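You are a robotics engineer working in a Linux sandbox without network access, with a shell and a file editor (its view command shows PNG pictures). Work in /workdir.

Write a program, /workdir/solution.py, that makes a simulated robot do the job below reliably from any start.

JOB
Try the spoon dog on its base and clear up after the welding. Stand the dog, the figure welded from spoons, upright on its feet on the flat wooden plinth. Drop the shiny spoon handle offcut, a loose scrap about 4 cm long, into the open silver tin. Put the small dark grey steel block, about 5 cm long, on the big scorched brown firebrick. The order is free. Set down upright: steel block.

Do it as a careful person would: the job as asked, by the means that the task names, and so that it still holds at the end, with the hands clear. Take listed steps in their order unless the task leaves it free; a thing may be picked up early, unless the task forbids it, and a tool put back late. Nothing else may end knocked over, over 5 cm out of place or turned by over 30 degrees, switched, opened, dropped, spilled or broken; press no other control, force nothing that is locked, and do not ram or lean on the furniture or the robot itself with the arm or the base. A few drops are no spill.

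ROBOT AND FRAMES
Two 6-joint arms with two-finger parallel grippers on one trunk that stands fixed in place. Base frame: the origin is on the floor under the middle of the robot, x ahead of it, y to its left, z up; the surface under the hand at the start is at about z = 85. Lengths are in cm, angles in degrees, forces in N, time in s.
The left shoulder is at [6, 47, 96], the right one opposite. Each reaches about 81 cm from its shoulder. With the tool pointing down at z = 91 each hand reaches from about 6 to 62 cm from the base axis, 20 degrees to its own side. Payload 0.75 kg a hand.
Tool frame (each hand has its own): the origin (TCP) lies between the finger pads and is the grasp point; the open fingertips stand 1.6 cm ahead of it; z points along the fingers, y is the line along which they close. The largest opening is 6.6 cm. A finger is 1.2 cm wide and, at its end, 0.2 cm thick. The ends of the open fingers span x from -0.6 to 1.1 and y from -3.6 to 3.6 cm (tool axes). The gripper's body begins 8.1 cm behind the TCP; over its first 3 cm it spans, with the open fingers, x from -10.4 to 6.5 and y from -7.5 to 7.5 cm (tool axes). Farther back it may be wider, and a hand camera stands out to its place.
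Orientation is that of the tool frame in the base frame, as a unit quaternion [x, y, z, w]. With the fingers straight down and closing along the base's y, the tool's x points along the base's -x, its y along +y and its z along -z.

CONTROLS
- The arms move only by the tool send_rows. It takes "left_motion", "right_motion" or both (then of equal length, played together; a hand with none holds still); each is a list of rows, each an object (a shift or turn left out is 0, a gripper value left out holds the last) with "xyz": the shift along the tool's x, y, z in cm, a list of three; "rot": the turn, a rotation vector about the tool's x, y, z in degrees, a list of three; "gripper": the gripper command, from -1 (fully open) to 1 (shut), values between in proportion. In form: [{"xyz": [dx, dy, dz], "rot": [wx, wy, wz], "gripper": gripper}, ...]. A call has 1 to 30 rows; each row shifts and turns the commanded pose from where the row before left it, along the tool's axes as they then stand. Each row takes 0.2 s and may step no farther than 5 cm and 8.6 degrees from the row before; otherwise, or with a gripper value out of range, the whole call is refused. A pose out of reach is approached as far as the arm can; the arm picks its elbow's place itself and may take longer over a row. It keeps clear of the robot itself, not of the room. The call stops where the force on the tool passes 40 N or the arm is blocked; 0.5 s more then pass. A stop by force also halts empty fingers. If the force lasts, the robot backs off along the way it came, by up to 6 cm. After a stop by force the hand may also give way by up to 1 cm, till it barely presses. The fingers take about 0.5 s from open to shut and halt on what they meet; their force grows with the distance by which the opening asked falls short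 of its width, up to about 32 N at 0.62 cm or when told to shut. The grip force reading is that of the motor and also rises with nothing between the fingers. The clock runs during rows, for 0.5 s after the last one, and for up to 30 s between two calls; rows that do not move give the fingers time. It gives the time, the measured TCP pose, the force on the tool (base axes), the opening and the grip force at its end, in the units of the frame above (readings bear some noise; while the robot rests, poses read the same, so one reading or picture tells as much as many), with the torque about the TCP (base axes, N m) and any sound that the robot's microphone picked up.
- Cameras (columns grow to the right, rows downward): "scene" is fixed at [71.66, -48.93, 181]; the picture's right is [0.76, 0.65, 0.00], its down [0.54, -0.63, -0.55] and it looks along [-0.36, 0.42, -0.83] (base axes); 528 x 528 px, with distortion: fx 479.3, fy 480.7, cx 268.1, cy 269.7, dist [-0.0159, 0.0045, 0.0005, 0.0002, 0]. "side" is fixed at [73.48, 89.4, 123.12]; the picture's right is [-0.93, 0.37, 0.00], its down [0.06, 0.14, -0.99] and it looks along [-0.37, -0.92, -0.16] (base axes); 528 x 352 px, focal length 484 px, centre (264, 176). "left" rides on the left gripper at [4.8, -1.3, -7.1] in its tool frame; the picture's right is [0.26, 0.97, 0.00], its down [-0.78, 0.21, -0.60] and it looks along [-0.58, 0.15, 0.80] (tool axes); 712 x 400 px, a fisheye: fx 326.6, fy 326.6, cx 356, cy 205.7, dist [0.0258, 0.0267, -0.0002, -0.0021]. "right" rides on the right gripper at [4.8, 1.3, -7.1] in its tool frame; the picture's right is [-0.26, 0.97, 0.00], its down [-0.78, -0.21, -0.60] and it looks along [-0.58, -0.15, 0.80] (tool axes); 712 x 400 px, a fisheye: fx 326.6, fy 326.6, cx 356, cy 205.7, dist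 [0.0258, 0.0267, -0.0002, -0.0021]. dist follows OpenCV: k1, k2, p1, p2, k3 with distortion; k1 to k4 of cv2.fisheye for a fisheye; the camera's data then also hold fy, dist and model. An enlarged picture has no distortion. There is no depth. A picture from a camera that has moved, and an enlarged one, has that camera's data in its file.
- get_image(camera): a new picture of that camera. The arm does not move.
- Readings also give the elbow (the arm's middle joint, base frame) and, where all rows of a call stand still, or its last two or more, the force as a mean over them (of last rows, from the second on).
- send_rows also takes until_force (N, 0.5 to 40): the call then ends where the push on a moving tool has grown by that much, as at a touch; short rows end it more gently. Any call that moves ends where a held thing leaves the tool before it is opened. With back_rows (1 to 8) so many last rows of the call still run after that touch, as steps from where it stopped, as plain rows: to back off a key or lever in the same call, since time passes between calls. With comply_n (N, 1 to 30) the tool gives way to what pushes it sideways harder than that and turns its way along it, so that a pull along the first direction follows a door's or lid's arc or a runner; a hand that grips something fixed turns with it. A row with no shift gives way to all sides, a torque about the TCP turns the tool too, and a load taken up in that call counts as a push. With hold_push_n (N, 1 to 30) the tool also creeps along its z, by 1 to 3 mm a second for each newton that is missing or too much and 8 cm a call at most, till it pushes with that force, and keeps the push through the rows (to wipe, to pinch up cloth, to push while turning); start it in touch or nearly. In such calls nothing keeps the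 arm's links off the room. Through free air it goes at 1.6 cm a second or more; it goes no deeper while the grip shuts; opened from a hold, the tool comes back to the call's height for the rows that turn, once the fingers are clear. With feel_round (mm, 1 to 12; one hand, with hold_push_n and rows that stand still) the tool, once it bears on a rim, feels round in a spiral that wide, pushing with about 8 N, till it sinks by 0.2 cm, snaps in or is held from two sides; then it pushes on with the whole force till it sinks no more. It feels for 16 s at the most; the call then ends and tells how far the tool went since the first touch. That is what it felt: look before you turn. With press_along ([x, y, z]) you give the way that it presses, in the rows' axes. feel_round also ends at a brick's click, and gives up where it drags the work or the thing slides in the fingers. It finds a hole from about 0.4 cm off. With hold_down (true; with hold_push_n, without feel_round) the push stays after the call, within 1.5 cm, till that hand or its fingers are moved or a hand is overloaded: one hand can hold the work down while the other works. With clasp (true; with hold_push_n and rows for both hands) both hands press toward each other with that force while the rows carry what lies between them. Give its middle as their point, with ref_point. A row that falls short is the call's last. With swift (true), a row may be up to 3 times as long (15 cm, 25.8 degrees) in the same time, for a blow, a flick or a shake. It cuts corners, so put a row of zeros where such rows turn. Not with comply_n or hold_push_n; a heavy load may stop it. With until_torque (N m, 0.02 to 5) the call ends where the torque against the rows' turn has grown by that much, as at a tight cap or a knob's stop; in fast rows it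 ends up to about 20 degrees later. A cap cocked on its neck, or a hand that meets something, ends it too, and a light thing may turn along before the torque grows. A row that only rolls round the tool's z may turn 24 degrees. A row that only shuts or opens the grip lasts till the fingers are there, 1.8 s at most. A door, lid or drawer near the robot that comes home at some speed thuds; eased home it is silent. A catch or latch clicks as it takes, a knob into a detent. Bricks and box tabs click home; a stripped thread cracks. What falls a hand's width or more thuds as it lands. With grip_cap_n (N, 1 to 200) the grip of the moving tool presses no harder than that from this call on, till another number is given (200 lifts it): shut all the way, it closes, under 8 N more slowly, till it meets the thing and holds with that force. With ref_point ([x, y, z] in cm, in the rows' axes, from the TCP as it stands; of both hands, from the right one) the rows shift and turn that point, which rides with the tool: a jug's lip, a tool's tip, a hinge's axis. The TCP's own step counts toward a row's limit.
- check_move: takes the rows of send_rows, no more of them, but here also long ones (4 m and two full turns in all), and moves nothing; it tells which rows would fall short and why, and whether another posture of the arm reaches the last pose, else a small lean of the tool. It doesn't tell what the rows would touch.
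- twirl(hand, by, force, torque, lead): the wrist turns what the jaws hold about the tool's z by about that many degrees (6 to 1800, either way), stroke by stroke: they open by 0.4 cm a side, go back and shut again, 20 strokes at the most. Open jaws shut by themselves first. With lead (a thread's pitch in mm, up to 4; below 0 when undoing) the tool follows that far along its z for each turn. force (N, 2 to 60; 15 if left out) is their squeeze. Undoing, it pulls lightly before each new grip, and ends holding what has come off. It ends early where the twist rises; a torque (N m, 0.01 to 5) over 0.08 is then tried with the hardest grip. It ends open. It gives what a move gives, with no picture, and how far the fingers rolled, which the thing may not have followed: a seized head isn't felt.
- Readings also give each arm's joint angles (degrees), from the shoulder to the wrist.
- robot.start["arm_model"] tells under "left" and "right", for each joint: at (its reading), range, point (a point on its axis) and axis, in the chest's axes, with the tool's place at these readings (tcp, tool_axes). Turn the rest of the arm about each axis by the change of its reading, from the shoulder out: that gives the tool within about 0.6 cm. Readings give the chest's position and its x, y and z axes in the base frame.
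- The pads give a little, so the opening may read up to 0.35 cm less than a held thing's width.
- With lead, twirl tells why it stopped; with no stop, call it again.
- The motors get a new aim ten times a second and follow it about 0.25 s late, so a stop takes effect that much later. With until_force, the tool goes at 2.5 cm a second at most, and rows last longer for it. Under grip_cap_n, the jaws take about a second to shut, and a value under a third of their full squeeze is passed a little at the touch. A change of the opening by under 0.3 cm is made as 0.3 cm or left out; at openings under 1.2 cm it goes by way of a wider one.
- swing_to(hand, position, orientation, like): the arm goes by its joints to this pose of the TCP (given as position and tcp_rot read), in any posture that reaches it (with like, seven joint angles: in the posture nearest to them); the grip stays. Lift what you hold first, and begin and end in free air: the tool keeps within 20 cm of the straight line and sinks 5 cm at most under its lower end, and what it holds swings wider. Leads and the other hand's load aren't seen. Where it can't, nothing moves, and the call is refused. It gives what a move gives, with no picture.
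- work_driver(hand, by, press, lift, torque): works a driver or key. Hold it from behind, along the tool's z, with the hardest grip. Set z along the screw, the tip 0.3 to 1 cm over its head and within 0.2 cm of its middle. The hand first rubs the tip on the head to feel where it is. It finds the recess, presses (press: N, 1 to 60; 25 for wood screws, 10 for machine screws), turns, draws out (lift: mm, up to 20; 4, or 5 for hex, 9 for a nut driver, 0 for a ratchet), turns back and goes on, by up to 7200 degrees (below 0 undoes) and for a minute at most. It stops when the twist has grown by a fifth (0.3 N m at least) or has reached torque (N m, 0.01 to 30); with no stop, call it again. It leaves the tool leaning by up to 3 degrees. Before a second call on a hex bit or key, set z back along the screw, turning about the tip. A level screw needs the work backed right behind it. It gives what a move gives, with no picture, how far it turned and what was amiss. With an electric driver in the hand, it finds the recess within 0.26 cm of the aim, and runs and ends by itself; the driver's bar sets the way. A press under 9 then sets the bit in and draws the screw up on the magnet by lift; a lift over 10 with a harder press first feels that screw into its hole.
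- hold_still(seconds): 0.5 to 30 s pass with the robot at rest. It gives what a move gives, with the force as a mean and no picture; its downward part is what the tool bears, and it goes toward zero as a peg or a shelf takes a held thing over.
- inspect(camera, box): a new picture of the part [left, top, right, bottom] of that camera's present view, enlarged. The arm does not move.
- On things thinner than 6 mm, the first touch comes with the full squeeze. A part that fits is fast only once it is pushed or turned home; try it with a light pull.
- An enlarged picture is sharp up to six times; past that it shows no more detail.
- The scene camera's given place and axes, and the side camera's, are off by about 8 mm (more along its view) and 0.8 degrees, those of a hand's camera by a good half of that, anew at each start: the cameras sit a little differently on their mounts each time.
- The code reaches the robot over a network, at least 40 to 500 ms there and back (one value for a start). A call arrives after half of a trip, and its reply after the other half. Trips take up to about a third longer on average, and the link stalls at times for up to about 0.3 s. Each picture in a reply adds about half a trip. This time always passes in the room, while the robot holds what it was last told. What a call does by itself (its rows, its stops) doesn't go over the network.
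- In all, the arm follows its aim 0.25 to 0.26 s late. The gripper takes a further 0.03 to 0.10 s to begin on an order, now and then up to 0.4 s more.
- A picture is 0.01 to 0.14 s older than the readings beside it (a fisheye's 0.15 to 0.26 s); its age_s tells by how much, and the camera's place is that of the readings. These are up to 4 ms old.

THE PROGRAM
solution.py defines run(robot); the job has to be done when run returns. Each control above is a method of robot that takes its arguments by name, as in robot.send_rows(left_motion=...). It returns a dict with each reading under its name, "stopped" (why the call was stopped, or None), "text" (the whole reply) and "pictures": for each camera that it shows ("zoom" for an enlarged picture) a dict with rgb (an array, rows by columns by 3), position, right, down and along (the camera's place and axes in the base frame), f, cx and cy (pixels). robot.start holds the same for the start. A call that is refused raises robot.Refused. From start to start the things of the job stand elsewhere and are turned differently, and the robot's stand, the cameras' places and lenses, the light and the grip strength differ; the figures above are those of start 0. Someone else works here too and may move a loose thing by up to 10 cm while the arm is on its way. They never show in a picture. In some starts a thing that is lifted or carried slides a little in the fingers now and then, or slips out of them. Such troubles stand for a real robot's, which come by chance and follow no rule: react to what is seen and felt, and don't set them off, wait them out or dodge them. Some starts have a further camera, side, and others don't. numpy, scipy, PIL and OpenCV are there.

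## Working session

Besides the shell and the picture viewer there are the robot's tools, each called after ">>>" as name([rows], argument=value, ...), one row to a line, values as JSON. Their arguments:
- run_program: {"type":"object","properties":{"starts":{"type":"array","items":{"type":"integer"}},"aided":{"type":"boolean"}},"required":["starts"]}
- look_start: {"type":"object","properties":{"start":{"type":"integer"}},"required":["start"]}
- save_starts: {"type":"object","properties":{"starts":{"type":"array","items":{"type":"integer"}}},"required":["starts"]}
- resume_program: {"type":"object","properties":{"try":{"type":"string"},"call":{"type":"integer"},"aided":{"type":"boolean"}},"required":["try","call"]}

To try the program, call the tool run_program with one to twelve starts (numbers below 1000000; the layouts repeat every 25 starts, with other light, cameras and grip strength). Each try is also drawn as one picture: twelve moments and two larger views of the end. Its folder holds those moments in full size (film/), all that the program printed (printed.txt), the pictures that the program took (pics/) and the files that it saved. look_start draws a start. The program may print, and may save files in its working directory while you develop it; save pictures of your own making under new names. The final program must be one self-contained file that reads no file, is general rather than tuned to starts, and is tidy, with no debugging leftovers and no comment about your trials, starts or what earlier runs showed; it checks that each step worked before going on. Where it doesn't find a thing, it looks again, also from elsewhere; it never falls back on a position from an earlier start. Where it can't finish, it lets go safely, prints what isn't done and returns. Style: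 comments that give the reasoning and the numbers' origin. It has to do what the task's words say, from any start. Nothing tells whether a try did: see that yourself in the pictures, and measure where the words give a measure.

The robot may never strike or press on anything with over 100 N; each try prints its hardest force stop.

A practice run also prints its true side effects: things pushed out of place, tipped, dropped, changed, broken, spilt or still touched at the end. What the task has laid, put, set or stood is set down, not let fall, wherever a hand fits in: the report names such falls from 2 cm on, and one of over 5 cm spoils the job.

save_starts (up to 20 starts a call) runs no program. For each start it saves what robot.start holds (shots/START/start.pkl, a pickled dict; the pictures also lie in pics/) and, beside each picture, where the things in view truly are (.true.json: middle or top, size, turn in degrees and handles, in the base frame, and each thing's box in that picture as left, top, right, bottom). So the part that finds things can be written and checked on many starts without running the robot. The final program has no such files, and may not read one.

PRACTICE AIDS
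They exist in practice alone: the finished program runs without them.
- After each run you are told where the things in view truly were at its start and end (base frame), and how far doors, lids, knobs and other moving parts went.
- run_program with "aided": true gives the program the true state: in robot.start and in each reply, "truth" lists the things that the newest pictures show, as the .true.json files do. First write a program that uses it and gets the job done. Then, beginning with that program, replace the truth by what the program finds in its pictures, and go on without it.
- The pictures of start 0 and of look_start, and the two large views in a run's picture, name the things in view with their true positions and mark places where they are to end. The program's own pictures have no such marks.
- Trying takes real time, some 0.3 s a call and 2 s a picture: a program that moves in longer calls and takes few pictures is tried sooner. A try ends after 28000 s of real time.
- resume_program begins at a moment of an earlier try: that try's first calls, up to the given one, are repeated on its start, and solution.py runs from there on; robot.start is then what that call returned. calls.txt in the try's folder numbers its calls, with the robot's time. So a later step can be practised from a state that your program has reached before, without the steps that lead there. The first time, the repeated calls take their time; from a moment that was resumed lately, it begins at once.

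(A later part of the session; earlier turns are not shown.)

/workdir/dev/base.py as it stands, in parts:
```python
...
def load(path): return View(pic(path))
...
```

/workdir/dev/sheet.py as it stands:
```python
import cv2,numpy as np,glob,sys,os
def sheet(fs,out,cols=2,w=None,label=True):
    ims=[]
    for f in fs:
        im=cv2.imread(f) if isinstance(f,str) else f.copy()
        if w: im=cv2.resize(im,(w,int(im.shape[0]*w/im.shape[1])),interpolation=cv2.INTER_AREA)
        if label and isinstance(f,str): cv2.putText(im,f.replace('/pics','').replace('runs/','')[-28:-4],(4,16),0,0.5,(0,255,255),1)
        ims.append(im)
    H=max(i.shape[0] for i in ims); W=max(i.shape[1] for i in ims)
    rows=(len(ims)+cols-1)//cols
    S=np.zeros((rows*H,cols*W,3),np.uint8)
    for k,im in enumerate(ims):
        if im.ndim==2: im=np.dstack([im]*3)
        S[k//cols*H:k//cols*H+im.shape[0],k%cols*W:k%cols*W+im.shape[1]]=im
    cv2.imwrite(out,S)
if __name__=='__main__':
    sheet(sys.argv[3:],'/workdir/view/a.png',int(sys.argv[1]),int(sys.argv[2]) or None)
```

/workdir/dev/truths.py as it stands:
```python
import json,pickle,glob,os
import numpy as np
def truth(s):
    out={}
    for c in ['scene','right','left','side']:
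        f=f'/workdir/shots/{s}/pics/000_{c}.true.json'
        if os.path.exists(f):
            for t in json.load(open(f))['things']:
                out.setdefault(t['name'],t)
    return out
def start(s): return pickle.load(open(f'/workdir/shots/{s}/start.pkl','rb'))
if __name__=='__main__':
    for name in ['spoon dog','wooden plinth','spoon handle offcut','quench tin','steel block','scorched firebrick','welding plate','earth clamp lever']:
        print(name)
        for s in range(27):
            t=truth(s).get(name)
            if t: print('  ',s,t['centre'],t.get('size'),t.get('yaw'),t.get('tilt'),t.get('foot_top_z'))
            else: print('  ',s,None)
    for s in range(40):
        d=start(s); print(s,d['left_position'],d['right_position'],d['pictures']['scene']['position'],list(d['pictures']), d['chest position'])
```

```bash
cd /workdir && cat src/f_plans.py src/g_job.py dev/log.py build.sh dev/base.py
```

```text
# --------------------------------------------------------------------- plans

Hold = namedtuple("Hold", "grip opening cost")  # grip is the tool's pose in the thing's frame
Leg = namedtuple("Leg", "arm hold target last")  # one carry, to a tool pose; last unless it is a relay


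def holds(point, depth, opening, azimuths, tilts, rolls=(0,), cost=0.0):
    """Ways to pinch a thing at a point, depth cm behind the fingertips. Straight down is best."""
    found = []
    for azimuth, tilt, roll in product(azimuths, tilts, rolls):
        axes = turn(Z, azimuth) @ turn(X, roll) @ pointing(0, tilt)
        grip = pose(point - axes @ (0.4, 0, 1.62 - depth), axes)
        tips = apply(grip, np.vstack(finger_parts(opening)))[:, 2].min()
        awry = abs(np.sin(np.radians(2 * azimuth)))
        found.append(Hold(shifted(grip, max(0, 0.1 - tips) * Z), opening, cost + abs(tilt) / 40 + (roll / 15) ** 2 + awry))
    return found


# The pads reach 1.3 cm back from the fingertips. The dog's weight hangs just behind its
# toes, and a pinch on its back resists little twist, so it is taken right above them.
# The offcut may lie close to the brick: the jaws open little, and may come a bit askew.
HOLDS = {DOG: holds((-2.5, 0, 10.04), 0.75, 3.6, (0, 180), range(-10, 11, 5), (0, -8, 8, -15, 15, -22, 22)),
         OFFCUT: [hold for point, cost in (((-0.2, 0, 0.85), 0), ((0.5, 0, 0.75), 0.4)) for hold in holds(
             point, 0.55, 2.3, (0, 180, -12, 12, 168, 192), range(-30, 31, 15), (0, -9, 9), cost)],
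         BLOCK: holds((0, 0, 1.5), 0.8, 5.0, (0, 180), range(-45, 46, 15))
         + holds((0, 0, 1.5), 0.8, FULL_GAP, (90, 270), range(-45, 46, 15), cost=1.5)}
BASES = {DOG: PLINTH, BLOCK: BRICK, OFFCUT: TIN}
LIFT = 1.5  # a thing is carried this high over where it is set down


def backed(T, distance):
    return T @ pose(-distance * Z)


def cheapest(options):
    return sorted(options, key=lambda option: option[0])


def soles(shape):
    """The points on which a shape stands."""
    corners = np.vstack(shape.parts)
    return corners[corners[:, 2] < 0.25]


def stands_on(corners, shape, T, margin):
    """Whether a shape at the pose (or poses) T stands inside these corners."""
    feet = soles(shape) @ np.swapaxes(T[..., :3, :3], -1, -2) + T[..., None, :3, 3]
    return depth_in(corners, feet).min(-1) > margin


def spread_out(frame, xs, ys):
    """Level poses on a grid in a frame, at headings 15 degrees apart, and their (x, y, heading)."""
    numbers = np.array(list(product(xs, ys, range(0, 360, 15))), float)
    return np.array([frame @ pose((x, y, 0), turn(Z, angle)) for x, y, angle in numbers]), numbers


def strain(arm, T):
    """A cost for working at the tool poses T: none with 12 degrees left in each joint."""
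    slack = np.minimum.reduce([arm.slack(U) for U in (T, backed(T, 3), pose(LIFT * Z) @ T)])
    return np.where(slack > 0, (1 - slack / 12).clip(0), np.inf)


class Planner:
    """Chooses the arm, the hold and the place for a thing, from where all things are now."""

    def __init__(self, room, shape):
        self.room, self.shape = room, shape
        self.obstacles = room.obstacles(but=shape)
        self.places, self.costs = self.final_places()
        self.body, self.known = cKDTree(shape.body), {}

    def final_places(self):
        base = BASES[self.shape]
        if base is TIN:
            return None, None
        top = self.room.at[base] @ pose(np.r_[base.footprint.mean(0), base.height])
        places, numbers = spread_out(top, np.arange(-3, 3.1, 1.5), np.arange(-3, 3.1, 1.5))
        off = np.hypot(*numbers[:, :2].T)
        costs = off / 3 + (base is PLINTH) * 1.5 * np.abs(np.sin(np.radians(numbers[:, 2])))  # the dog lengthwise
        good = stands_on(self.room.parts([base])[0], self.shape, places, 0.9) & (off < 3.1)
        return places[good], costs[good]

    def drops(self, arm):
        """Tool poses over the tin. Rolled over, the hand has its camera on top and sees in."""
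        mouth = self.room.at[TIN][:3, 3] + (TIN_HEIGHT + 2.2) * Z
        bearing = np.degrees(np.arctan2(*(mouth - arm.foot)[1::-1]))
        poses, costs = [], []
        for swing, tilt, roll, short in product(range(-30, 31, 15), range(0, 81, 10), (0, -145, 145, -160, 160), (0, 1)):
            axes = pointing(bearing + swing, tilt) @ turn(Z, roll)
            poses.append(pose(mouth - axes @ (0.4, 0, 1.1) - short * turn(Z, bearing) @ X, axes))
            costs.append(abs(swing) / 30 + abs(tilt - 40) / 60 + 2 * (roll == 0) + short)
        return np.array(poses), np.array(costs)

    def crowding(self, arm, hold, T):
        """A cost for how close the hand, on its way to and from T, and the thing come to anything."""
        body = apply(T @ inverse(hold.grip), self.shape.body)
        way = [backed(T, d) for d in (0, 1.5, 3)] + [reachable(arm, backed(T, d)) for d in (5, 7)]
        own = min(self.room.clearance(arm, U, hold.opening, body) for U in way)
        room = min(self.room.clearance(arm, U, hold.opening, self.obstacles) for U in way)
        return np.inf if min(own, room) < 0.25 else 2 * (max(0, 0.9 - own) + max(0, 0.9 - room)) + max(0, 2 - room) / 2

    def free(self, place):
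        """Whether the thing has room at this place; what it would stand on does not count."""
        others = apply(inverse(place), self.obstacles[self.obstacles[:, 2] > place[2, 3] + 0.2])
        return np.isinf(self.body.query(others, distance_upper_bound=1.5)[0]).all()

    def endings(self, arm, hold):
        """The best three (cost, tool pose) at which this hold finishes the thing's journey."""
        key = arm.side, (None if self.places is None else id(hold))  # over the tin, one hold is like another
            targets, costs = self.drops(arm) if self.places is None else (self.places @ hold.grip, self.costs)
            turning = np.abs(arm.posture(targets) - arm.posture(self.room.at[self.shape] @ hold.grip))[:, 5]
            costs = costs + strain(arm, targets) + turning / 300
            found = [(np.inf, None)] * 3
            for k in np.argsort(costs)[:40]:
                if costs[k] < found[-1][0] - 0.3 and self.free(targets[k] @ inverse(hold.grip)):
                    found = cheapest(found + [(costs[k] + self.crowding(arm, hold, targets[k]), targets[k])])[:3]
            self.known[key] = [ending for ending in found if ending[1] is not None]

    def stopovers(self):
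        """Places on the plate, or on its own base, where the thing could wait for another hold."""
        places = spread_out(self.room.bench.plate, np.arange(-14, 14, 1.5), np.arange(-27, 28, 1.5))[0]
        places[:, 2, 3] = self.room.ground(places[:, :3, 3] + places[:, :3, :3] @ soles(self.shape).mean(0), self.shape)
        good = (places[:, 2, 3] == PLATE_TOP) & stands_on(self.room.bench.corners, self.shape, places, 1.0)
        for slab in (PLINTH, BRICK):
            corners = self.room.parts([slab])[0]
            good &= depth_in(corners, places[:, :3, 3] + places[:, :3, :3] @ soles(self.shape).mean(0)) < -2
            if slab is BASES[self.shape]:
                good |= stands_on(corners, self.shape, places, 1.0)
        return places[good]

    def start(self, hold):
        return self.room.at[self.shape] @ hold.grip

    def passable(self, leg):
        A, B = (shifted(T, LIFT * Z) for T in (self.start(leg.hold), leg.target))
        return self.room.route(leg.arm, A, B, 2.0, self.shape, leg.hold.grip) is not None

    def leg(self):
        """The next carry: the whole way if one hold can do it, else to a stopover."""
        ways = list(product(self.room.arms, HOLDS[self.shape]))
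        takes = [(hold.cost + strain(arm, self.start(hold)), arm, hold) for arm, hold in ways]
        takes = cheapest((cost + self.crowding(arm, hold, self.start(hold)), arm, hold)
                         for cost, arm, hold in takes if np.isfinite(cost))
        takes = [take for take in takes if np.isfinite(take[0])]
        direct = cheapest((take + cost, Leg(arm, hold, T, True))
                          for take, arm, hold in takes for cost, T in self.endings(arm, hold))
        for cost, leg in direct[:12]:
            if self.passable(leg):
                self.debug = cost
                return leg
        gives = cheapest((hold.cost + cost, arm, hold) for arm, hold in ways for cost, _ in self.endings(arm, hold)[:1])
        leg = self.relay(takes[:24], gives[:40]) if takes and gives else None
        if leg is None:
            raise Trouble(f"no hand can take the {self.shape.name} to the {BASES[self.shape].name}")
        return leg

    def relay(self, takes, gives):
        """The leg to the stopover that suits best both a hold that brings and one that fetches."""
        places = self.stopovers()
        tables = [np.array([cost + strain(arm, places @ hold.grip) for cost, arm, hold in ways]) for ways in (takes, gives)]
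        far = np.linalg.norm(places[:, :3] - self.room.at[self.shape][:3], axis=1) @ [0.3, 0, 0, 0.03]
        costs = tables[0].min(0) + tables[1].min(0) + far
        best, least = None, np.inf
        for k in np.argsort(costs)[:400]:
            if costs[k] < least - 0.5 and self.free(places[k]):
                (first, arm, hold), (second, _, _) = (
                    cheapest((table[i, k] + self.crowding(*ways[i][1:], places[k] @ ways[i][2].grip), *ways[i][1:])
                             for i in np.argsort(table[:, k])[:3])[0] for ways, table in zip((takes, gives), tables))
                leg = Leg(arm, hold, places[k] @ hold.grip, False)
                if first + second + far[k] < least - 0.3 and self.passable(leg):
                    best, least = leg, first + second + far[k]
        self.debug = least
        return best


# ----------------------------------------------------------------------- job

PINCH = pose((0.4, 0, 0.9))  # the middle of the pads, in the tool frame


class Job:
    def __init__(self, robot):
        self.room = Room(robot)
        self.binned = False

    # ---- finding

    def survey(self):
        room = self.room
        for arm in room.arms:  # out of the fixed camera's way, well above everything
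            arm.follow([arm.home], 4)
        views = room.find_plate(room.tiles())
        if views is None:
            raise Trouble("the welding plate is not in sight")
        for shape, floor in ((TIN, BENCH), (DOG, PLATE_TOP), (PLINTH, PLATE_TOP), (BRICK, PLATE_TOP)):
            room.seek(shape, views, floors=[floor])
        room.bench.draw([view.without(room.parts(room.at)) for view in views])
        for arm, T in self.lookouts()[:2]:
            room.travel(arm, T)
            views.append(arm.look(room.bench))
        for shape in (BLOCK, OFFCUT):
            room.seek(shape, views, floors=[PLATE_TOP])

    def lookouts(self):
        """Hand poses above everything from which to look over the bench, the most useful first."""
        middle = self.room.bench.plate[:3, 3]
        spots = [(-12, -10, 0, 0), (-12, 16, 0, 0), (-16, 4, 0, 0), (-10, 28, -40, 0), (-10, -22, 40, 0),
                 (0, 14, 0, 15), (0, -10, 0, 15), (12, 16, 0, 30), (12, -12, 0, 30)]
        found = []
        for k, (x, y, azimuth, tilt) in enumerate(spots):
            arm = self.room.arms[1 - k if k < 2 else int(middle[1] + y < 0)]
            found.append((arm, reachable(arm, pose(middle + (x, y, 26), pointing(azimuth, tilt)))))
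        return found

    def find(self, shape, near=None):
        """Look for a thing from one place after another."""
        room = self.room
        room.at.pop(shape, None)
        for arm, T in self.lookouts():
            room.travel(arm, T)
            views = [arm.look(room.bench)] + room.tiles()
            if near is not None and room.seek(shape, views, near) or room.seek(shape, views):
                return
        raise Trouble(f"the {shape.name} is nowhere to be seen")

    def views(self, arm, radius=24):
        """What the hand sees, and the fixed camera round the fingers."""
        hand = arm.look(self.room.bench)
        return [self.room.close_up(arm.tool[:3, 3] - 3 * Z, radius), hand]

    def in_fingers(self, arm, shape, grip, views):
        """Where a thing is that was last held by this grip; it may have slid or swung since."""
        pinch, T = arm.tool @ PINCH, arm.tool @ inverse(grip)
        guesses = [pinch @ pose(slide * X, turn(Y, angle)) @ inverse(pinch) @ T
                   for slide, angle in product((-1, 0, 1), range(-42, 43, 3))]
        guesses = sorted(guesses, key=lambda guess: -score(shape, views, guess))[:3] + [T]
        fits = [settle(shape, views, guess, (0.5, 0.5, 0.5, 0.06, 0.06, 0.06)) for guess in guesses]
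        best, T = max(((score(shape, views, fit), fit) for fit in fits), key=lambda match: match[0])
        self.debug = best
        return T if best > 0.7 * shape.enough else None

    # ---- handling

    def take(self, shape, leg):
        """Come up to the thing in stages, looking at each, and pinch it."""
        room, (arm, hold, _, _) = self.room, leg
        planned = dict(room.at)
        arm.open_to(hold.opening)
        room.travel(arm, reachable(arm, backed(room.at[shape] @ hold.grip, 7)))
        for stage, distance in enumerate((3, 0, 0, 0, 0)):
            seen = room.review(room.at if stage < 2 else [shape], self.views(arm))
            moved = [other for other in seen if np.linalg.norm((room.at[other] - planned[other])[:3, 3]) > 1.2]
            if shape not in seen:
                raise Lost(shape)
            if moved:
                raise Trouble(f"the {moved[0].name} is not where it was")
            room.at[shape] = facing_like(shape, room.at[shape], planned[shape])
            aim = backed(room.at[shape] @ hold.grip, distance)
            off = (inverse(arm.tool) @ aim)[:3, 3]
            if stage >= 2 and (np.abs(off) < (0.4, 0.3, 0.25)).all():
                break
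            if not arm.move(aim, 0.3 if distance else 0.18, 0.7):
                raise Trouble(f"the hand was stopped near the {shape.name}")
        grip = inverse(room.at[shape]) @ arm.tool
        arm.shut()
        if not arm.holding:
            raise Trouble(f"the fingers closed past the {shape.name}")
        return grip

    def carry(self, shape, arm, grip, target):
        try:
            self.room.travel(arm, target, shape, grip)
        finally:
            self.room.at[shape] = arm.tool @ inverse(grip)
        if not arm.holding:
            raise Lost(shape)

    def drop(self, leg, grip):
        """Let the offcut fall into the tin."""
        room, arm, target = self.room, leg.arm, leg.target
        for _ in range(4):
            tin = room.at[TIN]
            self.carry(OFFCUT, arm, grip, target)
            if TIN not in room.review([TIN], self.views(arm)):
                raise Lost(TIN)
            target = shifted(target, (room.at[TIN] - tin)[:3, 3])
            if apart(arm.tool, target)[0] < 0.8:
                break
        arm.open_to(4)
        self.views(arm)
        del room.at[OFFCUT]
        self.binned = True

    def set_down(self, shape, leg, grip):
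        """Stand the thing where the leg ends."""
        room, arm = self.room, leg.arm
        place = leg.target @ inverse(leg.hold.grip)
        for _ in range(6):
            # The dog's weight is so near its toes that it falls on its nose if let go 2 degrees
            # off level either way. Brought down heels first, it is pressed flat between the pads.
            pinch = pose(apply(grip, PINCH[:3, 3]))
            rest = place @ pinch @ pose(axes=turn(Y, -2.5 * (shape is DOG))) @ inverse(pinch) @ grip
            self.carry(shape, arm, grip, shifted(rest, LIFT * Z))
            views = self.views(arm)
            T = self.in_fingers(arm, shape, grip, views)
            if T is None:
                raise Trouble(f"the {shape.name} is not seen in the hand")
            room.at[shape], before, grip = T, grip, inverse(T) @ arm.tool
            base = room.at[BASES[shape]]
            room.review([other for other in room.at if other is not shape], views)
            if leg.last:
                place = facing_like(BASES[shape], room.at[BASES[shape]], base) @ inverse(base) @ place
            if apart(base, room.at[BASES[shape]])[0] > 0.6 or apart(before, grip)[0] > 0.6 or apart(before, grip)[1] > 1.5:
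                continue
            rest = place @ pinch @ pose(axes=turn(Y, -2.5 * (shape is DOG))) @ inverse(pinch) @ grip
            arm.move(shifted(rest, 0.8 * Z), 0.25, 0.4, 2)
            arm.press(rest)
            T = self.in_fingers(arm, shape, grip, self.views(arm))
            if T is not None and lean(T) < (1.5 if shape is DOG else 8) and T[2, 3] < place[2, 3] + 0.4:
                break
        else:
            raise Trouble(f"the {shape.name} does not come to rest level")
        arm.open_to(leg.hold.opening)
        room.at[shape] = pose(np.r_[T[:2, 3], place[2, 3]], turn(Z, heading(T)))
        self.views(arm)
        self.withdraw(arm)
        if shape not in room.review([shape], self.views(arm)):
            raise Lost(shape)

    def withdraw(self, arm):
        arm.follow([backed(arm.tool, 3), reachable(arm, backed(arm.tool, 7))], 1.0)

    def done(self, shape):
        if shape is OFFCUT:
            return self.binned
        base, at = BASES[shape], self.room.at
        return (shape in at and base in at and abs(at[shape][2, 3] - self.room.top(base)) < 0.5
                and stands_on(self.room.parts([base])[0], shape, at[shape], 0.3))

    def deliver(self, shape):
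        room = self.room
        for _ in range(5):
            for needed in (BASES[shape], shape):
                if needed not in room.at:
                    self.find(needed)
            if self.done(shape):
                return
            leg = Planner(room, shape).leg()
            try:
                grip = self.take(shape, leg)
                if shape is OFFCUT and leg.last:
                    self.drop(leg, grip)
                    return
                self.set_down(shape, leg, grip)
            except Trouble as trouble:
                print(trouble)
                leg.arm.open_to(leg.hold.opening)
                self.withdraw(leg.arm)
                if isinstance(trouble, Lost):
                    self.find(trouble.shape, room.at[trouble.shape])


class Lost(Trouble):
    def __init__(self, shape):
        super().__init__(f"the {shape.name} is not where it should be")
        self.shape = shape


def facing_like(shape, T, earlier):
    """T, or T turned end for end if the shape looks the same that way and it was so before."""
    if shape in (BLOCK, PLINTH, OFFCUT) and T[:3, 0] @ earlier[:3, 0] < 0:
        return T @ pose(axes=turn(Z, 180))
    return T


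def run(robot):
    job = Job(robot)
    job.survey()
    for shape in (OFFCUT, BLOCK, DOG):
        try:
            job.deliver(shape)
        except Trouble as trouble:
            print(trouble)
    for arm in job.room.arms:
        job.room.travel(arm, arm.home)
    for shape in (OFFCUT, BLOCK, DOG):
        print(f"{shape.name}: {'done' if job.done(shape) else 'NOT done'}")


# ---- dev logging
import pickle, time, traceback, sys
np.set_printoptions(precision=2,suppress=True,linewidth=200)
_run=run
NAMES={DOG:('spoon dog',180),BLOCK:('steel block',90),OFFCUT:('spoon handle offcut',180),PLINTH:('wooden plinth',0),BRICK:('scorched firebrick',90),TIN:('quench tin',0)}
class Spy:
    def __init__(s,robot): s.r=robot; s.start=robot.start; s.Refused=robot.Refused; s.n=0; s.truth={t['name']:t for t in robot.start.get('truth',[])}; s.t=0
    def __getattr__(s,name):
        def call(**k):
            r=getattr(s.r,name)(**k); s.n+=1; s.t=r.get('t',s.t)
            for t in r.get('truth') or []: s.truth[t['name']]=t
            for p in (r.get('pictures') or {}).values(): p['n']=s.n
            if r.get('stopped') or 'out of reach' in r['text']: L('   STOP',r['text'].split('\n')[0][:160], r.get('stopped'))
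            snd=[l for l in r['text'].split('\n') if 'sound' in l.lower() or 'heard' in l.lower() or 'thud' in l.lower()]
            if snd: L('   SOUND',snd,[k for k in r if 'sound' in k])
            return r
        return call
def L(*a): print(f'[{SPY.n}]',*a,file=OUT,flush=True)
def wrap(cls,name,after):
    f=getattr(cls,name)
    def g(*a,**k):
        r=f(*a,**k); after(r,*a,**k); return r
    setattr(cls,name,g)
def run(robot):
    global SPY,OUT
    SPY=Spy(robot); OUT=open('out.txt','w'); rec=[]; W=[np.eye(4)]
    def tr(shape):
        t=SPY.truth.get(NAMES[shape][0])
        return '' if not t else f"| true {apply(W[0],t['centre'])} yaw {(t['yaw']+NAMES[shape][1]+heading(W[0])+180)%360-180:.0f} tilt {t['tilt']}"
    def vi(r,v,p): v.n=p.get('n',0); v.kind='zoom' if not p.get('model') else 'hand'
    wrap(View,'__init__',vi)
    def pack(views): return [(v.n,v.kind,v.frame,np.packbits(v.open),v.open.shape) for v in views]
    def plate(r,room,views):
        L('plate',[round(m[0],2) for m in room.debug[:2]])
        if r and 'welding plate' in SPY.truth:
            W[0]=room.bench.plate@inverse(pose(np.array(SPY.truth['welding plate']['centre'])+Z))
        rec.append(('plate',room.bench and room.bench.plate,W[0]))
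    wrap(Room,'find_plate',plate)
    def seek(r,room,shape,views,near=None,*a,**k):
        m=room.debug; T=m[0][1] if m else np.eye(4)
        other=max([s for s,U in m if np.linalg.norm((U-T)[:3,3])>1.5],default=0)
        moved=near is None or np.linalg.norm((T-near)[:3,3])>0.6
        if moved or not r or shape in FOCUS: L('  seek',shape.name,bool(r),round(m[0][0],2) if m else None,'2nd',round(other,2),T[:3,3],round(heading(T)),tr(shape))
        rec.append(('seek',shape.name,pack(views),near,k.get('floors'),{s.name:T for s,T in room.at.items()},SPY.truth.get(NAMES[shape][0]),bool(r),m[:1]))
    FOCUS=[]
    wrap(Room,'seek',seek)
    def look(r,arm,bench):
        g,f=arm.debug; e=twist_between(g,f[0]) if f else None
        L(' look',arm.side,tuple(map(int,getattr(bench,'debug',(0,0)))),*((e[:3],np.degrees(e[3:]).round(1)) if f else ('NO FIX',)))
    wrap(Arm,'look',look)
    wrap(Arm,'move',lambda r,arm,T,*a,**k:L(' move',r,'left',(inverse(arm.tool)@T)[:3,3],round(apart(arm.tool,T)[1],1)))
    wrap(Arm,'press',lambda r,arm,T:L(' press left',twist_between(arm.tool,T)[:3],'gap',arm.gap,arm.reply[arm.side+'_force']))
    wrap(Arm,'shut',lambda r,arm:L(' shut gap',arm.gap,arm.squeeze))
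    wrap(Room,'travel',lambda r,room,arm,B,*a,**k:L('travel',arm.side,B[:3,3],'left',twist_between(arm.tool,B)[:3],'gap',arm.gap))
    def inf(r,job,arm,shape,grip,views):
        d=twist_between(inverse(grip),inverse(arm.tool)@r) if r is not None else np.zeros(6)
        L('  in fingers',round(job.debug,2),*((r[:3,3],'pitch',round(-np.degrees(np.arcsin(r[2,0])),1),'roll',round(np.degrees(np.arcsin(r[2,1])),1),'slip',d[:3],np.degrees(d[3:]).round(1)) if r is not None else ('NONE',)),tr(shape))
        rec.append(('fingers',shape.name,pack(views),arm.tool,grip,r,SPY.truth.get(NAMES[shape][0])))
    wrap(Job,'in_fingers',inf)
    def leg(r,pl):
        R=r.hold.grip[:3,:3]; FOCUS[:]=[pl.shape]
        L('PLAN',pl.shape.name,r.arm.side,f'az{np.degrees(np.arctan2(-R[0,1],R[1,1])):.0f} roll{np.degrees(np.arcsin(R[2,1])):.0f} tilt{np.degrees(np.arctan2(-R[2,0],-R[2,2])):.0f} cost {pl.debug:.1f}','last' if r.last else 'RELAY',r.target[:3,3])
    wrap(Planner,'leg',leg)
    wrap(Trouble,'__init__',lambda r,t,*a:L('TROUBLE',t))
    try: _run(SPY)
    except Exception: L(traceback.format_exc()); raise
    finally: pickle.dump(rec,open('rec.pkl','wb')); L('end t',SPY.t); OUT.close()
#!/bin/bash
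cd /workdir; cat src/*.py $@ > solution.py; python3 -c "import ast;ast.parse(open('/workdir/solution.py').read())"
import sys,json,pickle,glob,time,os
sys.path.insert(0,'/workdir/dev')
for f in sorted(glob.glob('/workdir/src/*.py')): exec(compile(open(f).read(),f,'exec'))
from sheet import sheet
from truths import truth,start
np.set_printoptions(precision=2,suppress=True,linewidth=170)
def pic(path):
    d=json.load(open(path+'.json')); d['rgb']=cv2.imread(path+'.png')[...,::-1].copy(); return d
def load(path): return View(pic(path))
def draw(v,E,col=(0,255,0),im=None,k=1):
    if im is None: im=cv2.resize(v.rgb[...,::-1],None,fx=k,fy=k,interpolation=cv2.INTER_CUBIC)
    for u,w in (v.project(E[:,:3])+0.5)*k-0.5:
        if abs(u)<5000 and abs(w)<5000: cv2.circle(im,(int(round(u*8)),int(round(w*8))),6,col,-1,cv2.LINE_AA,3)
    return im
def rd(r,h): return pose(r[h+'_position'],Rotation.from_quat(r[h+'_tcp_rot']).as_matrix())
```

```bash
cd /workdir && ls runs/016_start0 runs/016_start0/film && sed -n 80,112p runs/016_start0/calls.txt | cut -c1-220
```

```text
runs/016_start0:
calls.txt
film
film.png
out.txt
pics
printed.txt
rec.pkl
solution.py

runs/016_start0/film:
00_0s.png
01_29s.png
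02_54s.png
03_80s.png
04_108s.png
05_139s.png
06_183s.png
07_235s.png
08_300s.png
09_356s.png
10_454s.png
11_552s.png
80 152.8 s inspect
81 156.2 s send_rows
82 157.6 s send_rows
83 157.8 s get_image
84 158.3 s inspect
85 161.5 s send_rows
86 161.7 s get_image
87 162.2 s inspect
88 164.4 s send_rows
89 171.4 s send_rows
90 178.2 s send_rows
91 182.9 s send_rows
92 183.1 s get_image
93 183.8 s inspect
94 185.7 s send_rows
95 186.0 s get_image
96 186.6 s inspect
97 192.2 s send_rows
98 199.1 s send_rows
99 201.9 s send_rows
100 208.7 s send_rows
101 209.6 s send_rows
102 209.9 s get_image
103 210.6 s inspect
104 213.1 s send_rows
105 214.4 s send_rows
106 221.2 s send_rows
107 222.2 s send_rows
108 225.4 s send_rows
109 225.6 s get_image
110 226.5 s inspect
111 226.8 s inspect
112 227.2 s inspect
```

```bash
cd /workdir && grep -n "" runs/016_start0/out.txt | sed -n 1,95p | cut -c1-190; ls runs/016_start0/pics | grep png | sed -n 30,70p | tr '\n' ' '
```

```text
1:[8] plate [np.float64(0.61), np.float64(0.34)]
2:[8]   seek tin True 0.91 2nd 0.32 [ 71.14 -20.25  85.  ] 1 | true [ 71.11 -20.25  90.7 ] yaw 3 tilt 0
3:[8]   seek spoon dog True 0.46 2nd 0.2 [ 42.71 -13.98  87.  ] 29 | true [ 42.7  -13.89  96.2 ] yaw 28 tilt 0
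4:[8]   seek plinth True 0.95 2nd 0.68 [ 39.22 -35.35  86.99] 8 | true [ 39.14 -35.3   88.2 ] yaw -172 tilt 0
5:[8]   seek firebrick True 0.66 2nd 0.46 [40.96  5.04 87.  ] 0 | true [40.97  5.1  88.5 ] yaw 0 tilt 0
6:[9] travel right [ 25.91 -27.   113.  ] left [0.54 0.34 0.24] gap 6.59
7:[10]  look right (263, 308) [-0.51 -1.33 -0.1 ] [-0.7 -3.1  3.4]
8:[11] travel right [ 24. -47. 114.] left [-0.48 -0.12  0.11] gap 6.59
9:[12] travel left [ 23.85   3.96 113.  ] left [-0.09 -0.19 -0.03] gap 6.59
10:[13]  look left (376, 486) [-0.81 -1.68  0.2 ] [-1.3  1.5 -2.4]
11:[13]   seek steel block True 0.61 2nd 0.31 [24.84 -7.67 87.  ] 79 | true [24.69 -7.62 88.2 ] yaw 79 tilt 0
12:[13]   seek offcut True 0.61 2nd 0.35 [29.63  7.78 87.01] 68 | true [29.47  7.78 87.5 ] yaw 68 tilt 6
13:[13] PLAN offcut right az-0 roll-9 tilt15 cost 5.1 last [ 70.08 -20.45  99.15]
14:[15] travel left [ 24.  47. 114.] left [-0.12  0.1   0.1 ] gap 6.59
15:[17] travel right [27.76  6.5  95.77] left [-0.18  0.22  0.22] gap 2.25
16:[18]  look right (88, 111) [-0.48 -0.04 -0.17] [ 0.1 -0.4  0.8]
17:[19]   seek offcut True 0.61 2nd 0.33 [29.59  7.74 87.03] -112 | true [29.47  7.78 87.5 ] yaw 68 tilt 6
18:[21]  move True left [-0.04 -0.11 -0.24] 0.4
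19:[22]  look right (53, 61) [ 0.01 -0.01 -0.04] [ 0.1 -0.1  0.1]
20:[23]   seek steel block False 0.5 2nd 0.21 [24.83 -7.69 87.  ] 79 | true [24.69 -7.62 88.2 ] yaw 79 tilt 0
21:[23]   seek offcut True 0.58 2nd 0.35 [29.62  7.77 87.04] 68 | true [29.47  7.78 87.5 ] yaw 68 tilt 6
22:[27]  move True left [ 0.16 -0.21 -0.06] 0.3
23:[28]  look right (53, 61) NO FIX
24:[29]   seek offcut False 0.44 2nd 0.42 [29.67  7.87 87.04] 70 | true [29.47  7.78 87.5 ] yaw 68 tilt 6
25:[29] TROUBLE the offcut is not where it should be
26:[32] travel right [ 25.91 -27.   113.  ] left [ 0.26  0.7  -0.8 ] gap 2.25
27:[33]  look right (494, 536) [-0.    0.06  0.06] [-0.  -0.1  0. ]
28:[39]   seek offcut True 0.65 2nd 0.32 [29.26  6.66 87.  ] -102 | true [29.47  7.78 87.5 ] yaw 68 tilt 6
29:[39] PLAN offcut left az180 roll-9 tilt-0 cost 5.8 RELAY [26.87  0.1  88.91]
30:[41] travel right [ 24. -47. 114.] left [-0.34 -0.12  0.09] gap 2.25
31:[42] travel left [28.15  7.51 95.82] left [ 0.15 -0.61  0.45] gap 2.29
32:[43]  look left (90, 116) [-0.59  0.04 -0.03] [ 0.1  0.  -0.2]
33:[44]   seek offcut True 0.65 2nd 0.32 [29.62  7.77 87.02] -113 | true [29.47  7.78 87.5 ] yaw 68 tilt 6
34:[47]  move True left [ 0.11 -0.   -0.02] 0.3
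35:[48]  look left (79, 93) [-0.02  0.02 -0.06] [ 0.1 -0.   0. ]
36:[49]   seek steel block False 0.48 2nd 0.24 [24.83 -7.69 87.  ] 79 | true [24.69 -7.62 88.2 ] yaw 79 tilt 0
37:[49]   seek offcut True 0.7 2nd 0.39 [29.62  7.74 87.02] 67 | true [29.47  7.78 87.5 ] yaw 68 tilt 6
38:[50]  move True left [ 0.07 -0.08 -0.05] 0.6
39:[51]  look left (69, 78) [ 0.    0.03 -0.03] [-0.1  0.1  0.1]
40:[52]   seek offcut True 0.61 2nd 0.46 [29.63  7.73 87.03] -113 | true [29.47  7.78 87.5 ] yaw 68 tilt 6
41:[53]  shut gap 1.01 32.1
42:[54] travel left [26.81  0.21 90.33] left [ 0.04 -0.06  0.1 ] gap 1.01
43:[55]  look left (70, 77) [ 0.1  -0.01 -0.04] [0.1 0.  0. ]
44:[56]   in fingers 0.7 [26.65 -0.66 88.11] pitch -8.4 roll -0.0 slip [0.27 0.25 0.22] [ 0.1  7.9 -5.6] | true [26.68 -0.52 88.9 ] yaw 75 tilt 8
45:[57] travel left [27.07  0.08 90.71] left [ 0.01 -0.15  0.42] gap 1.01
46:[58]  look left (66, 68) [ 0.04 -0.02  0.  ] [0.2 0.1 0. ]
47:[59]   in fingers 0.65 [26.85 -0.33 88.08] pitch 1.2 roll -0.7 slip [-0.03  0.03 -0.  ] [-0.2 -1.3 -1.6] | true [26.88 -0.42 88.9 ] yaw 71 tilt 11
48:[60] travel left [27.12  0.07 90.69] left [-0.1   0.19  0.48] gap 1.01
49:[61]  look left (61, 70) [-0.01 -0.    0.02] [ 0.2  0.1 -0. ]
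50:[62]   in fingers 0.62 [26.95 -0.67 88.  ] pitch -0.2 roll -0.4 slip [-0.    0.03  0.01] [-0.1  0.9 -0.8] | true [26.98 -0.72 88.8 ] yaw 69 tilt 11
51:[64]  move True left [ 0.05 -0.26 -0.45] 0.7
52:[67]  press left [-0.05  0.31 -0.01] gap 1.01 [4.6, -12.0, 3.2]
53:[68]  look left (63, 67) [-0.02 -0.03  0.03] [0.3 0.1 0.2]
54:[69]   in fingers 0.52 [26.97 -0.89 86.99] pitch -0.9 roll 0.4 slip [ 0.   -0.02  0.04] [-0.5 -0.4 -1.5] | true [26.98 -0.92 87.8 ] yaw 68 tilt 11
55:[71]  look left (62, 68) [-0.05 -0.01  0.06] [0.1 0.3 0.1]
56:[74]  look left (116, 127) [ 0.01 -0.03 -0.03] [ 0.  -0.1 -0.1]
57:[75]   seek offcut True 0.66 2nd 0.33 [27.1  -0.94 87.01] -112 | true [26.98 -0.92 87.5 ] yaw 68 tilt 6
58:[75] PLAN offcut right az180 roll0 tilt-0 cost 2.4 last [ 70.08 -20.45  99.15]
59:[77] travel left [ 24.  47. 114.] left [ 0.5  -0.65  0.4 ] gap 2.31
60:[78] travel right [27.32 -0.38 95.93] left [-0.08  0.25  0.04] gap 2.25
61:[79]  look right (198, 221) [ 0.01  0.03 -0.04] [ 0.  -0.1  0.2]
62:[80]   seek offcut True 0.67 2nd 0.32 [27.1  -0.94 87.02] -112 | true [26.98 -0.92 87.5 ] yaw 68 tilt 6
63:[82]  move True left [-0.03 -0.03 -0.18] 0.3
64:[83]  look right (110, 119) [-0.    0.01  0.03] [ 0. -0. -0.]
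65:[84]   seek offcut True 0.63 2nd 0.3 [27.13 -0.91 87.01] 67 | true [26.98 -0.92 87.5 ] yaw 68 tilt 6
66:[85]  move True left [ 0.08 -0.13 -0.05] 0.6
67:[86]  look right (66, 70) [-0.02 -0.02  0.01] [0.  0.1 0. ]
68:[87]   seek offcut True 0.51 2nd 0.32 [27.1  -0.92 87.02] -111 | true [26.98 -0.92 87.5 ] yaw 68 tilt 6
69:[88]  shut gap 0.99 31.9
70:[91] travel right [ 70.08 -20.45  99.15] left [0.27 0.32 0.56] gap 1.01
71:[92]  look right (91, 102) [-0.16  0.05  0.16] [-0.1 -0.4  0.5]
72:[94]    SOUND ['heard: thud'] []
73:[95]  look right (140, 160) [-0.03  0.01 -0.04] [ 0.1 -0.3 -0. ]
74:[96] PLAN steel block left az-0 roll0 tilt-0 cost 1.3 last [42.83  5.96 92.2 ]
75:[99] travel right [ 24. -47. 114.] left [-0.19 -0.27  0.52] gap 4.01
76:[101] travel left [24.81 -7.05 96.31] left [-0.43 -0.08  0.45] gap 5.02
77:[102]  look left (140, 164) [ 0.08 -0.01 -0.07] [-0.1 -0.1 -0.1]
78:[103]   seek spoon dog False 0.11 2nd 0.1 [49.04 -8.07 86.99] -16 | true [ 48.1  -10.99  92.3 ] yaw 32 tilt 45
79:[103]   seek steel block False 0.46 2nd 0.17 [24.83 -7.68 86.99] 79 | true [24.69 -7.62 88.2 ] yaw 79 tilt 0
80:[103] TROUBLE the steel block is not where it should be
81:[105]    STOP t: 214.4 None
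82:[107] travel left [ 24.  47. 114.] left [-0.03 -0.04  0.4 ] gap 5.02
83:[108] travel right [ 25.91 -27.   113.  ] left [ 0.31  0.32 -0.18] gap 4.01
84:[109]  look right (260, 315) [-0.01 -0.02 -0.01] [0.1 0.1 0.1]
85:[115]   seek steel block True 0.6 2nd 0.22 [24.84 -7.68 87.  ] 79 | true [24.69 -7.62 88.2 ] yaw 79 tilt 0
86:[115] PLAN steel block left az-0 roll0 tilt-0 cost 1.3 last [42.77  5.94 92.2 ]
87:[117] travel right [ 24. -47. 114.] left [-0.56 -0.04  0.29] gap 4.01
88:[119] travel left [24.79 -6.95 96.32] left [-0.06 -0.46  0.57] gap 5.02
89:[120]  look left (145, 164) [ 0.07 -0.01 -0.01] [ 0.1 -0.1 -0. ]
90:[121]   seek spoon dog False 0.11 2nd 0.11 [42.4  -5.38 87.  ] 155 | true [ 48.1  -10.99  92.3 ] yaw 32 tilt 45
91:[121]   seek steel block False 0.5 2nd 0.19 [24.84 -7.69 87.  ] 79 | true [24.69 -7.62 88.2 ] yaw 79 tilt 0
92:[121] TROUBLE the steel block is not where it should be
93:[124] travel left [ 24.  47. 114.] left [ 0.61 -0.64  0.26] gap 5.02
94:[125] travel right [ 25.91 -27.   113.  ] left [ 0.37  0.13 -0.27] gap 4.01
95:[126]  look right (517, 560) [ 0.06  0.07 -0.01] [-0.   0.1 -0. ]
065_left.png 066_zoom.png 070_left.png 071_zoom.png 073_left.png 074_zoom.png 077_left.png 078_zoom.png 085_left.png 086_zoom.png 089_left.png 090_zoom.png 092_left.png 093_zoom.png 099_right.png 100_zoom.png 103_right.png 104_zoom.png 107_right.png 108_zoom.png 115_right.png 116_zoom.png 118_right.png 119_zoom.png 127_left.png 128_zoom.png 135_right.png 136_zoom.png 137_zoom.png 138_zoom.png 139_zoom.png 140_zoom.png 141_zoom.png 147_left.png 148_zoom.png 155_right.png 156_zoom.png 157_zoom.png 158_zoom.png 159_zoom.png 160_zoom.png 
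```

View /workdir/runs/016_start0/film.png

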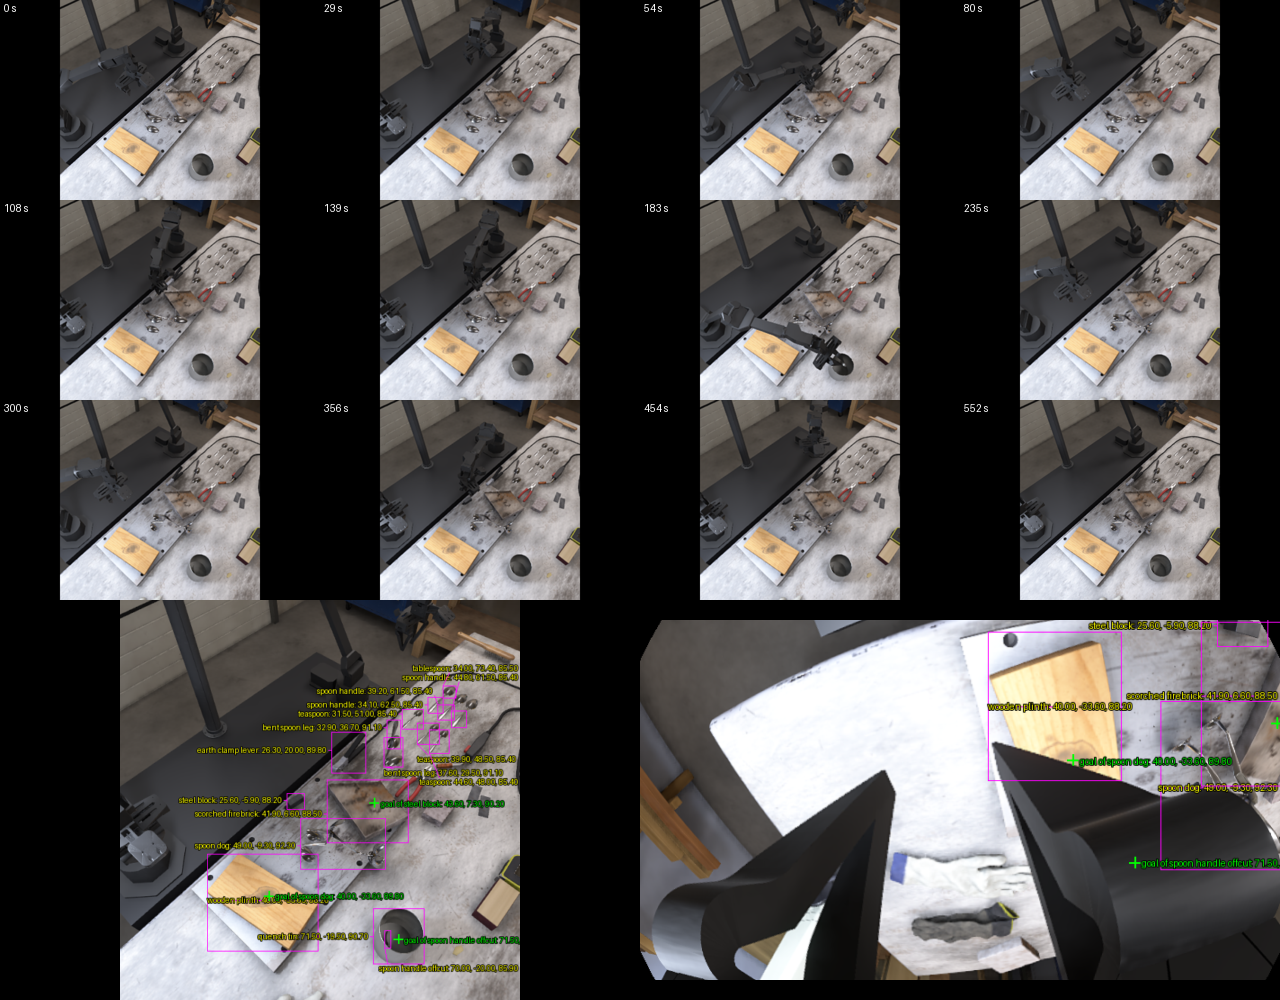

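```bash
cd /workdir && P=runs/016_start0; python3 dev/sheet.py 3 520 $P/film/06_183s.png $P/pics/116_zoom.png $P/pics/119_zoom.png $P/pics/115_right.png $P/pics/118_right.png $P/pics/108_zoom.png
```

```text
(no output)
```

View /workdir/view/a.png

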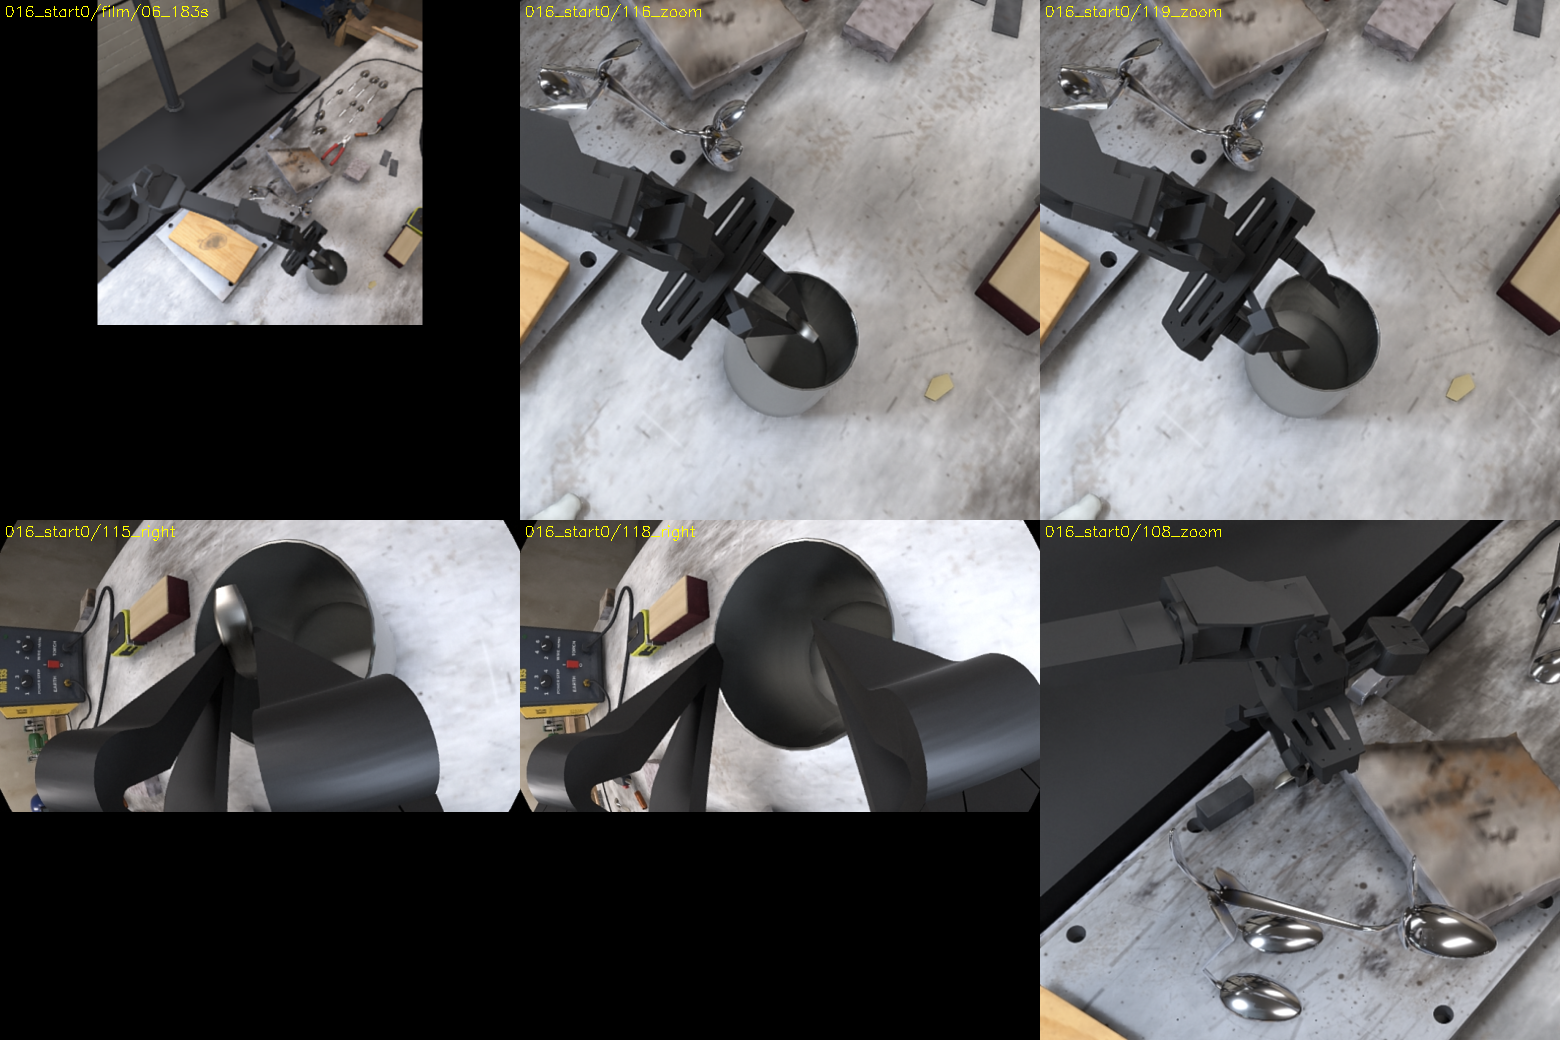

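```bash
cd /workdir && cat dev/p1.py; cat > dev/r1.py <<'E'
exec(open('/workdir/dev/base.py').read())
rec=pickle.load(open('/workdir/runs/016_start0/rec.pkl','rb'))
for r in rec:
    if r[0]=='seek' and r[1]=='tin': print([v[0] for v in r[2]], r[5]['tin'][:3,3], r[6]['centre'] if r[6] else None, r[7])
E
python3 dev/r1.py | head -20; grep -v "^ *$" runs/016_start0/printed.txt | tail -20 | cut -c1-250
```

```text
from base import *
class A(Arm):
    def __init__(s,side):
        s.side,s.sign=side,1 if side=='left' else -1; s.shoulder=s.foot=np.array([6.,47*s.sign,96]); s.measured=[]; s.gap=6.6; s.home=s.read=pose((24,47*s.sign,114),DOWN)
class R(Room):
    def __init__(s,n):
        tr=truth(n); tr=tr if isinstance(tr,dict) else {t['name']:t for t in tr}
        s.arms=[A('left'),A('right')]; d=np.array(tr['spoon dog']['centre'][:2])
        s.bench=Bench(pose(np.r_[d-(4.85,3.05),87]))
        P=lambda n,z,dy:pose(np.r_[tr[n]['centre'][:2],z],turn(Z,tr[n]['yaw']+dy))
        s.at={DOG:P('spoon dog',87,180),PLINTH:P('wooden plinth',87,0),TIN:P('quench tin',85,0),BLOCK:P('steel block',87,90),
              BRICK:pose(np.r_[d+(-1.7,19.05),87]),OFFCUT:pose(np.r_[d+(-13.15,21.75),87],turn(Z,68))}
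def describe(h):
    R=h.grip[:3,:3]; return f'az{np.degrees(np.arctan2(-R[0,1],R[1,1])):4.0f} roll{np.degrees(np.arcsin(R[2,1])):4.0f} tilt{np.degrees(np.arctan2(-R[2,0],-R[2,2])):4.0f}'
if __name__=='__main__':
  for n in map(int,sys.argv[1:]):
    room=R(n)
    for shape in [eval(x) for x in os.environ.get("S","OFFCUT,BLOCK,DOG").split(",")]:
        for k in range(3):
            t0=time.time(); pl=Planner(room,shape)
            try: leg=pl.leg()
            except Trouble as e: print(n,e,round(time.time()-t0,1)); break
            O=leg.target@inverse(leg.hold.grip)
            rel=inverse(room.at[BASES[shape]])@O
            print(f'{n:2} {shape.name[-6:]:6} {leg.arm.side:5}',describe(leg.hold),f'cost {pl.debug:.1f}','->' if leg.last else 'RELAY',(rel if leg.last else O)[:3,3].round(1),round(heading(rel if leg.last else O)),leg.arm.posture(leg.target)[3:].round(),f'{time.time()-t0:.1f}s')
            room.at[shape]=O
            if leg.last: break
        if shape is OFFCUT: room.at.pop(OFFCUT)
[3, 4, 5, 6, 7, 8] [ 71.14 -20.25  85.  ] [72.0, -18.6, 90.7] True
[93, 92] [ 71.16 -20.24  85.  ] [72.0, -18.6, 90.7] True
the offcut is not where it should be
the steel block is not where it should be
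the steel block is not where it should be
the steel block is not where it should be
the steel block is not where it should be
the steel block is not where it should be
the spoon dog is not where it should be
the spoon dog is nowhere to be seen
offcut: done
steel block: NOT done
spoon dog: NOT done
```

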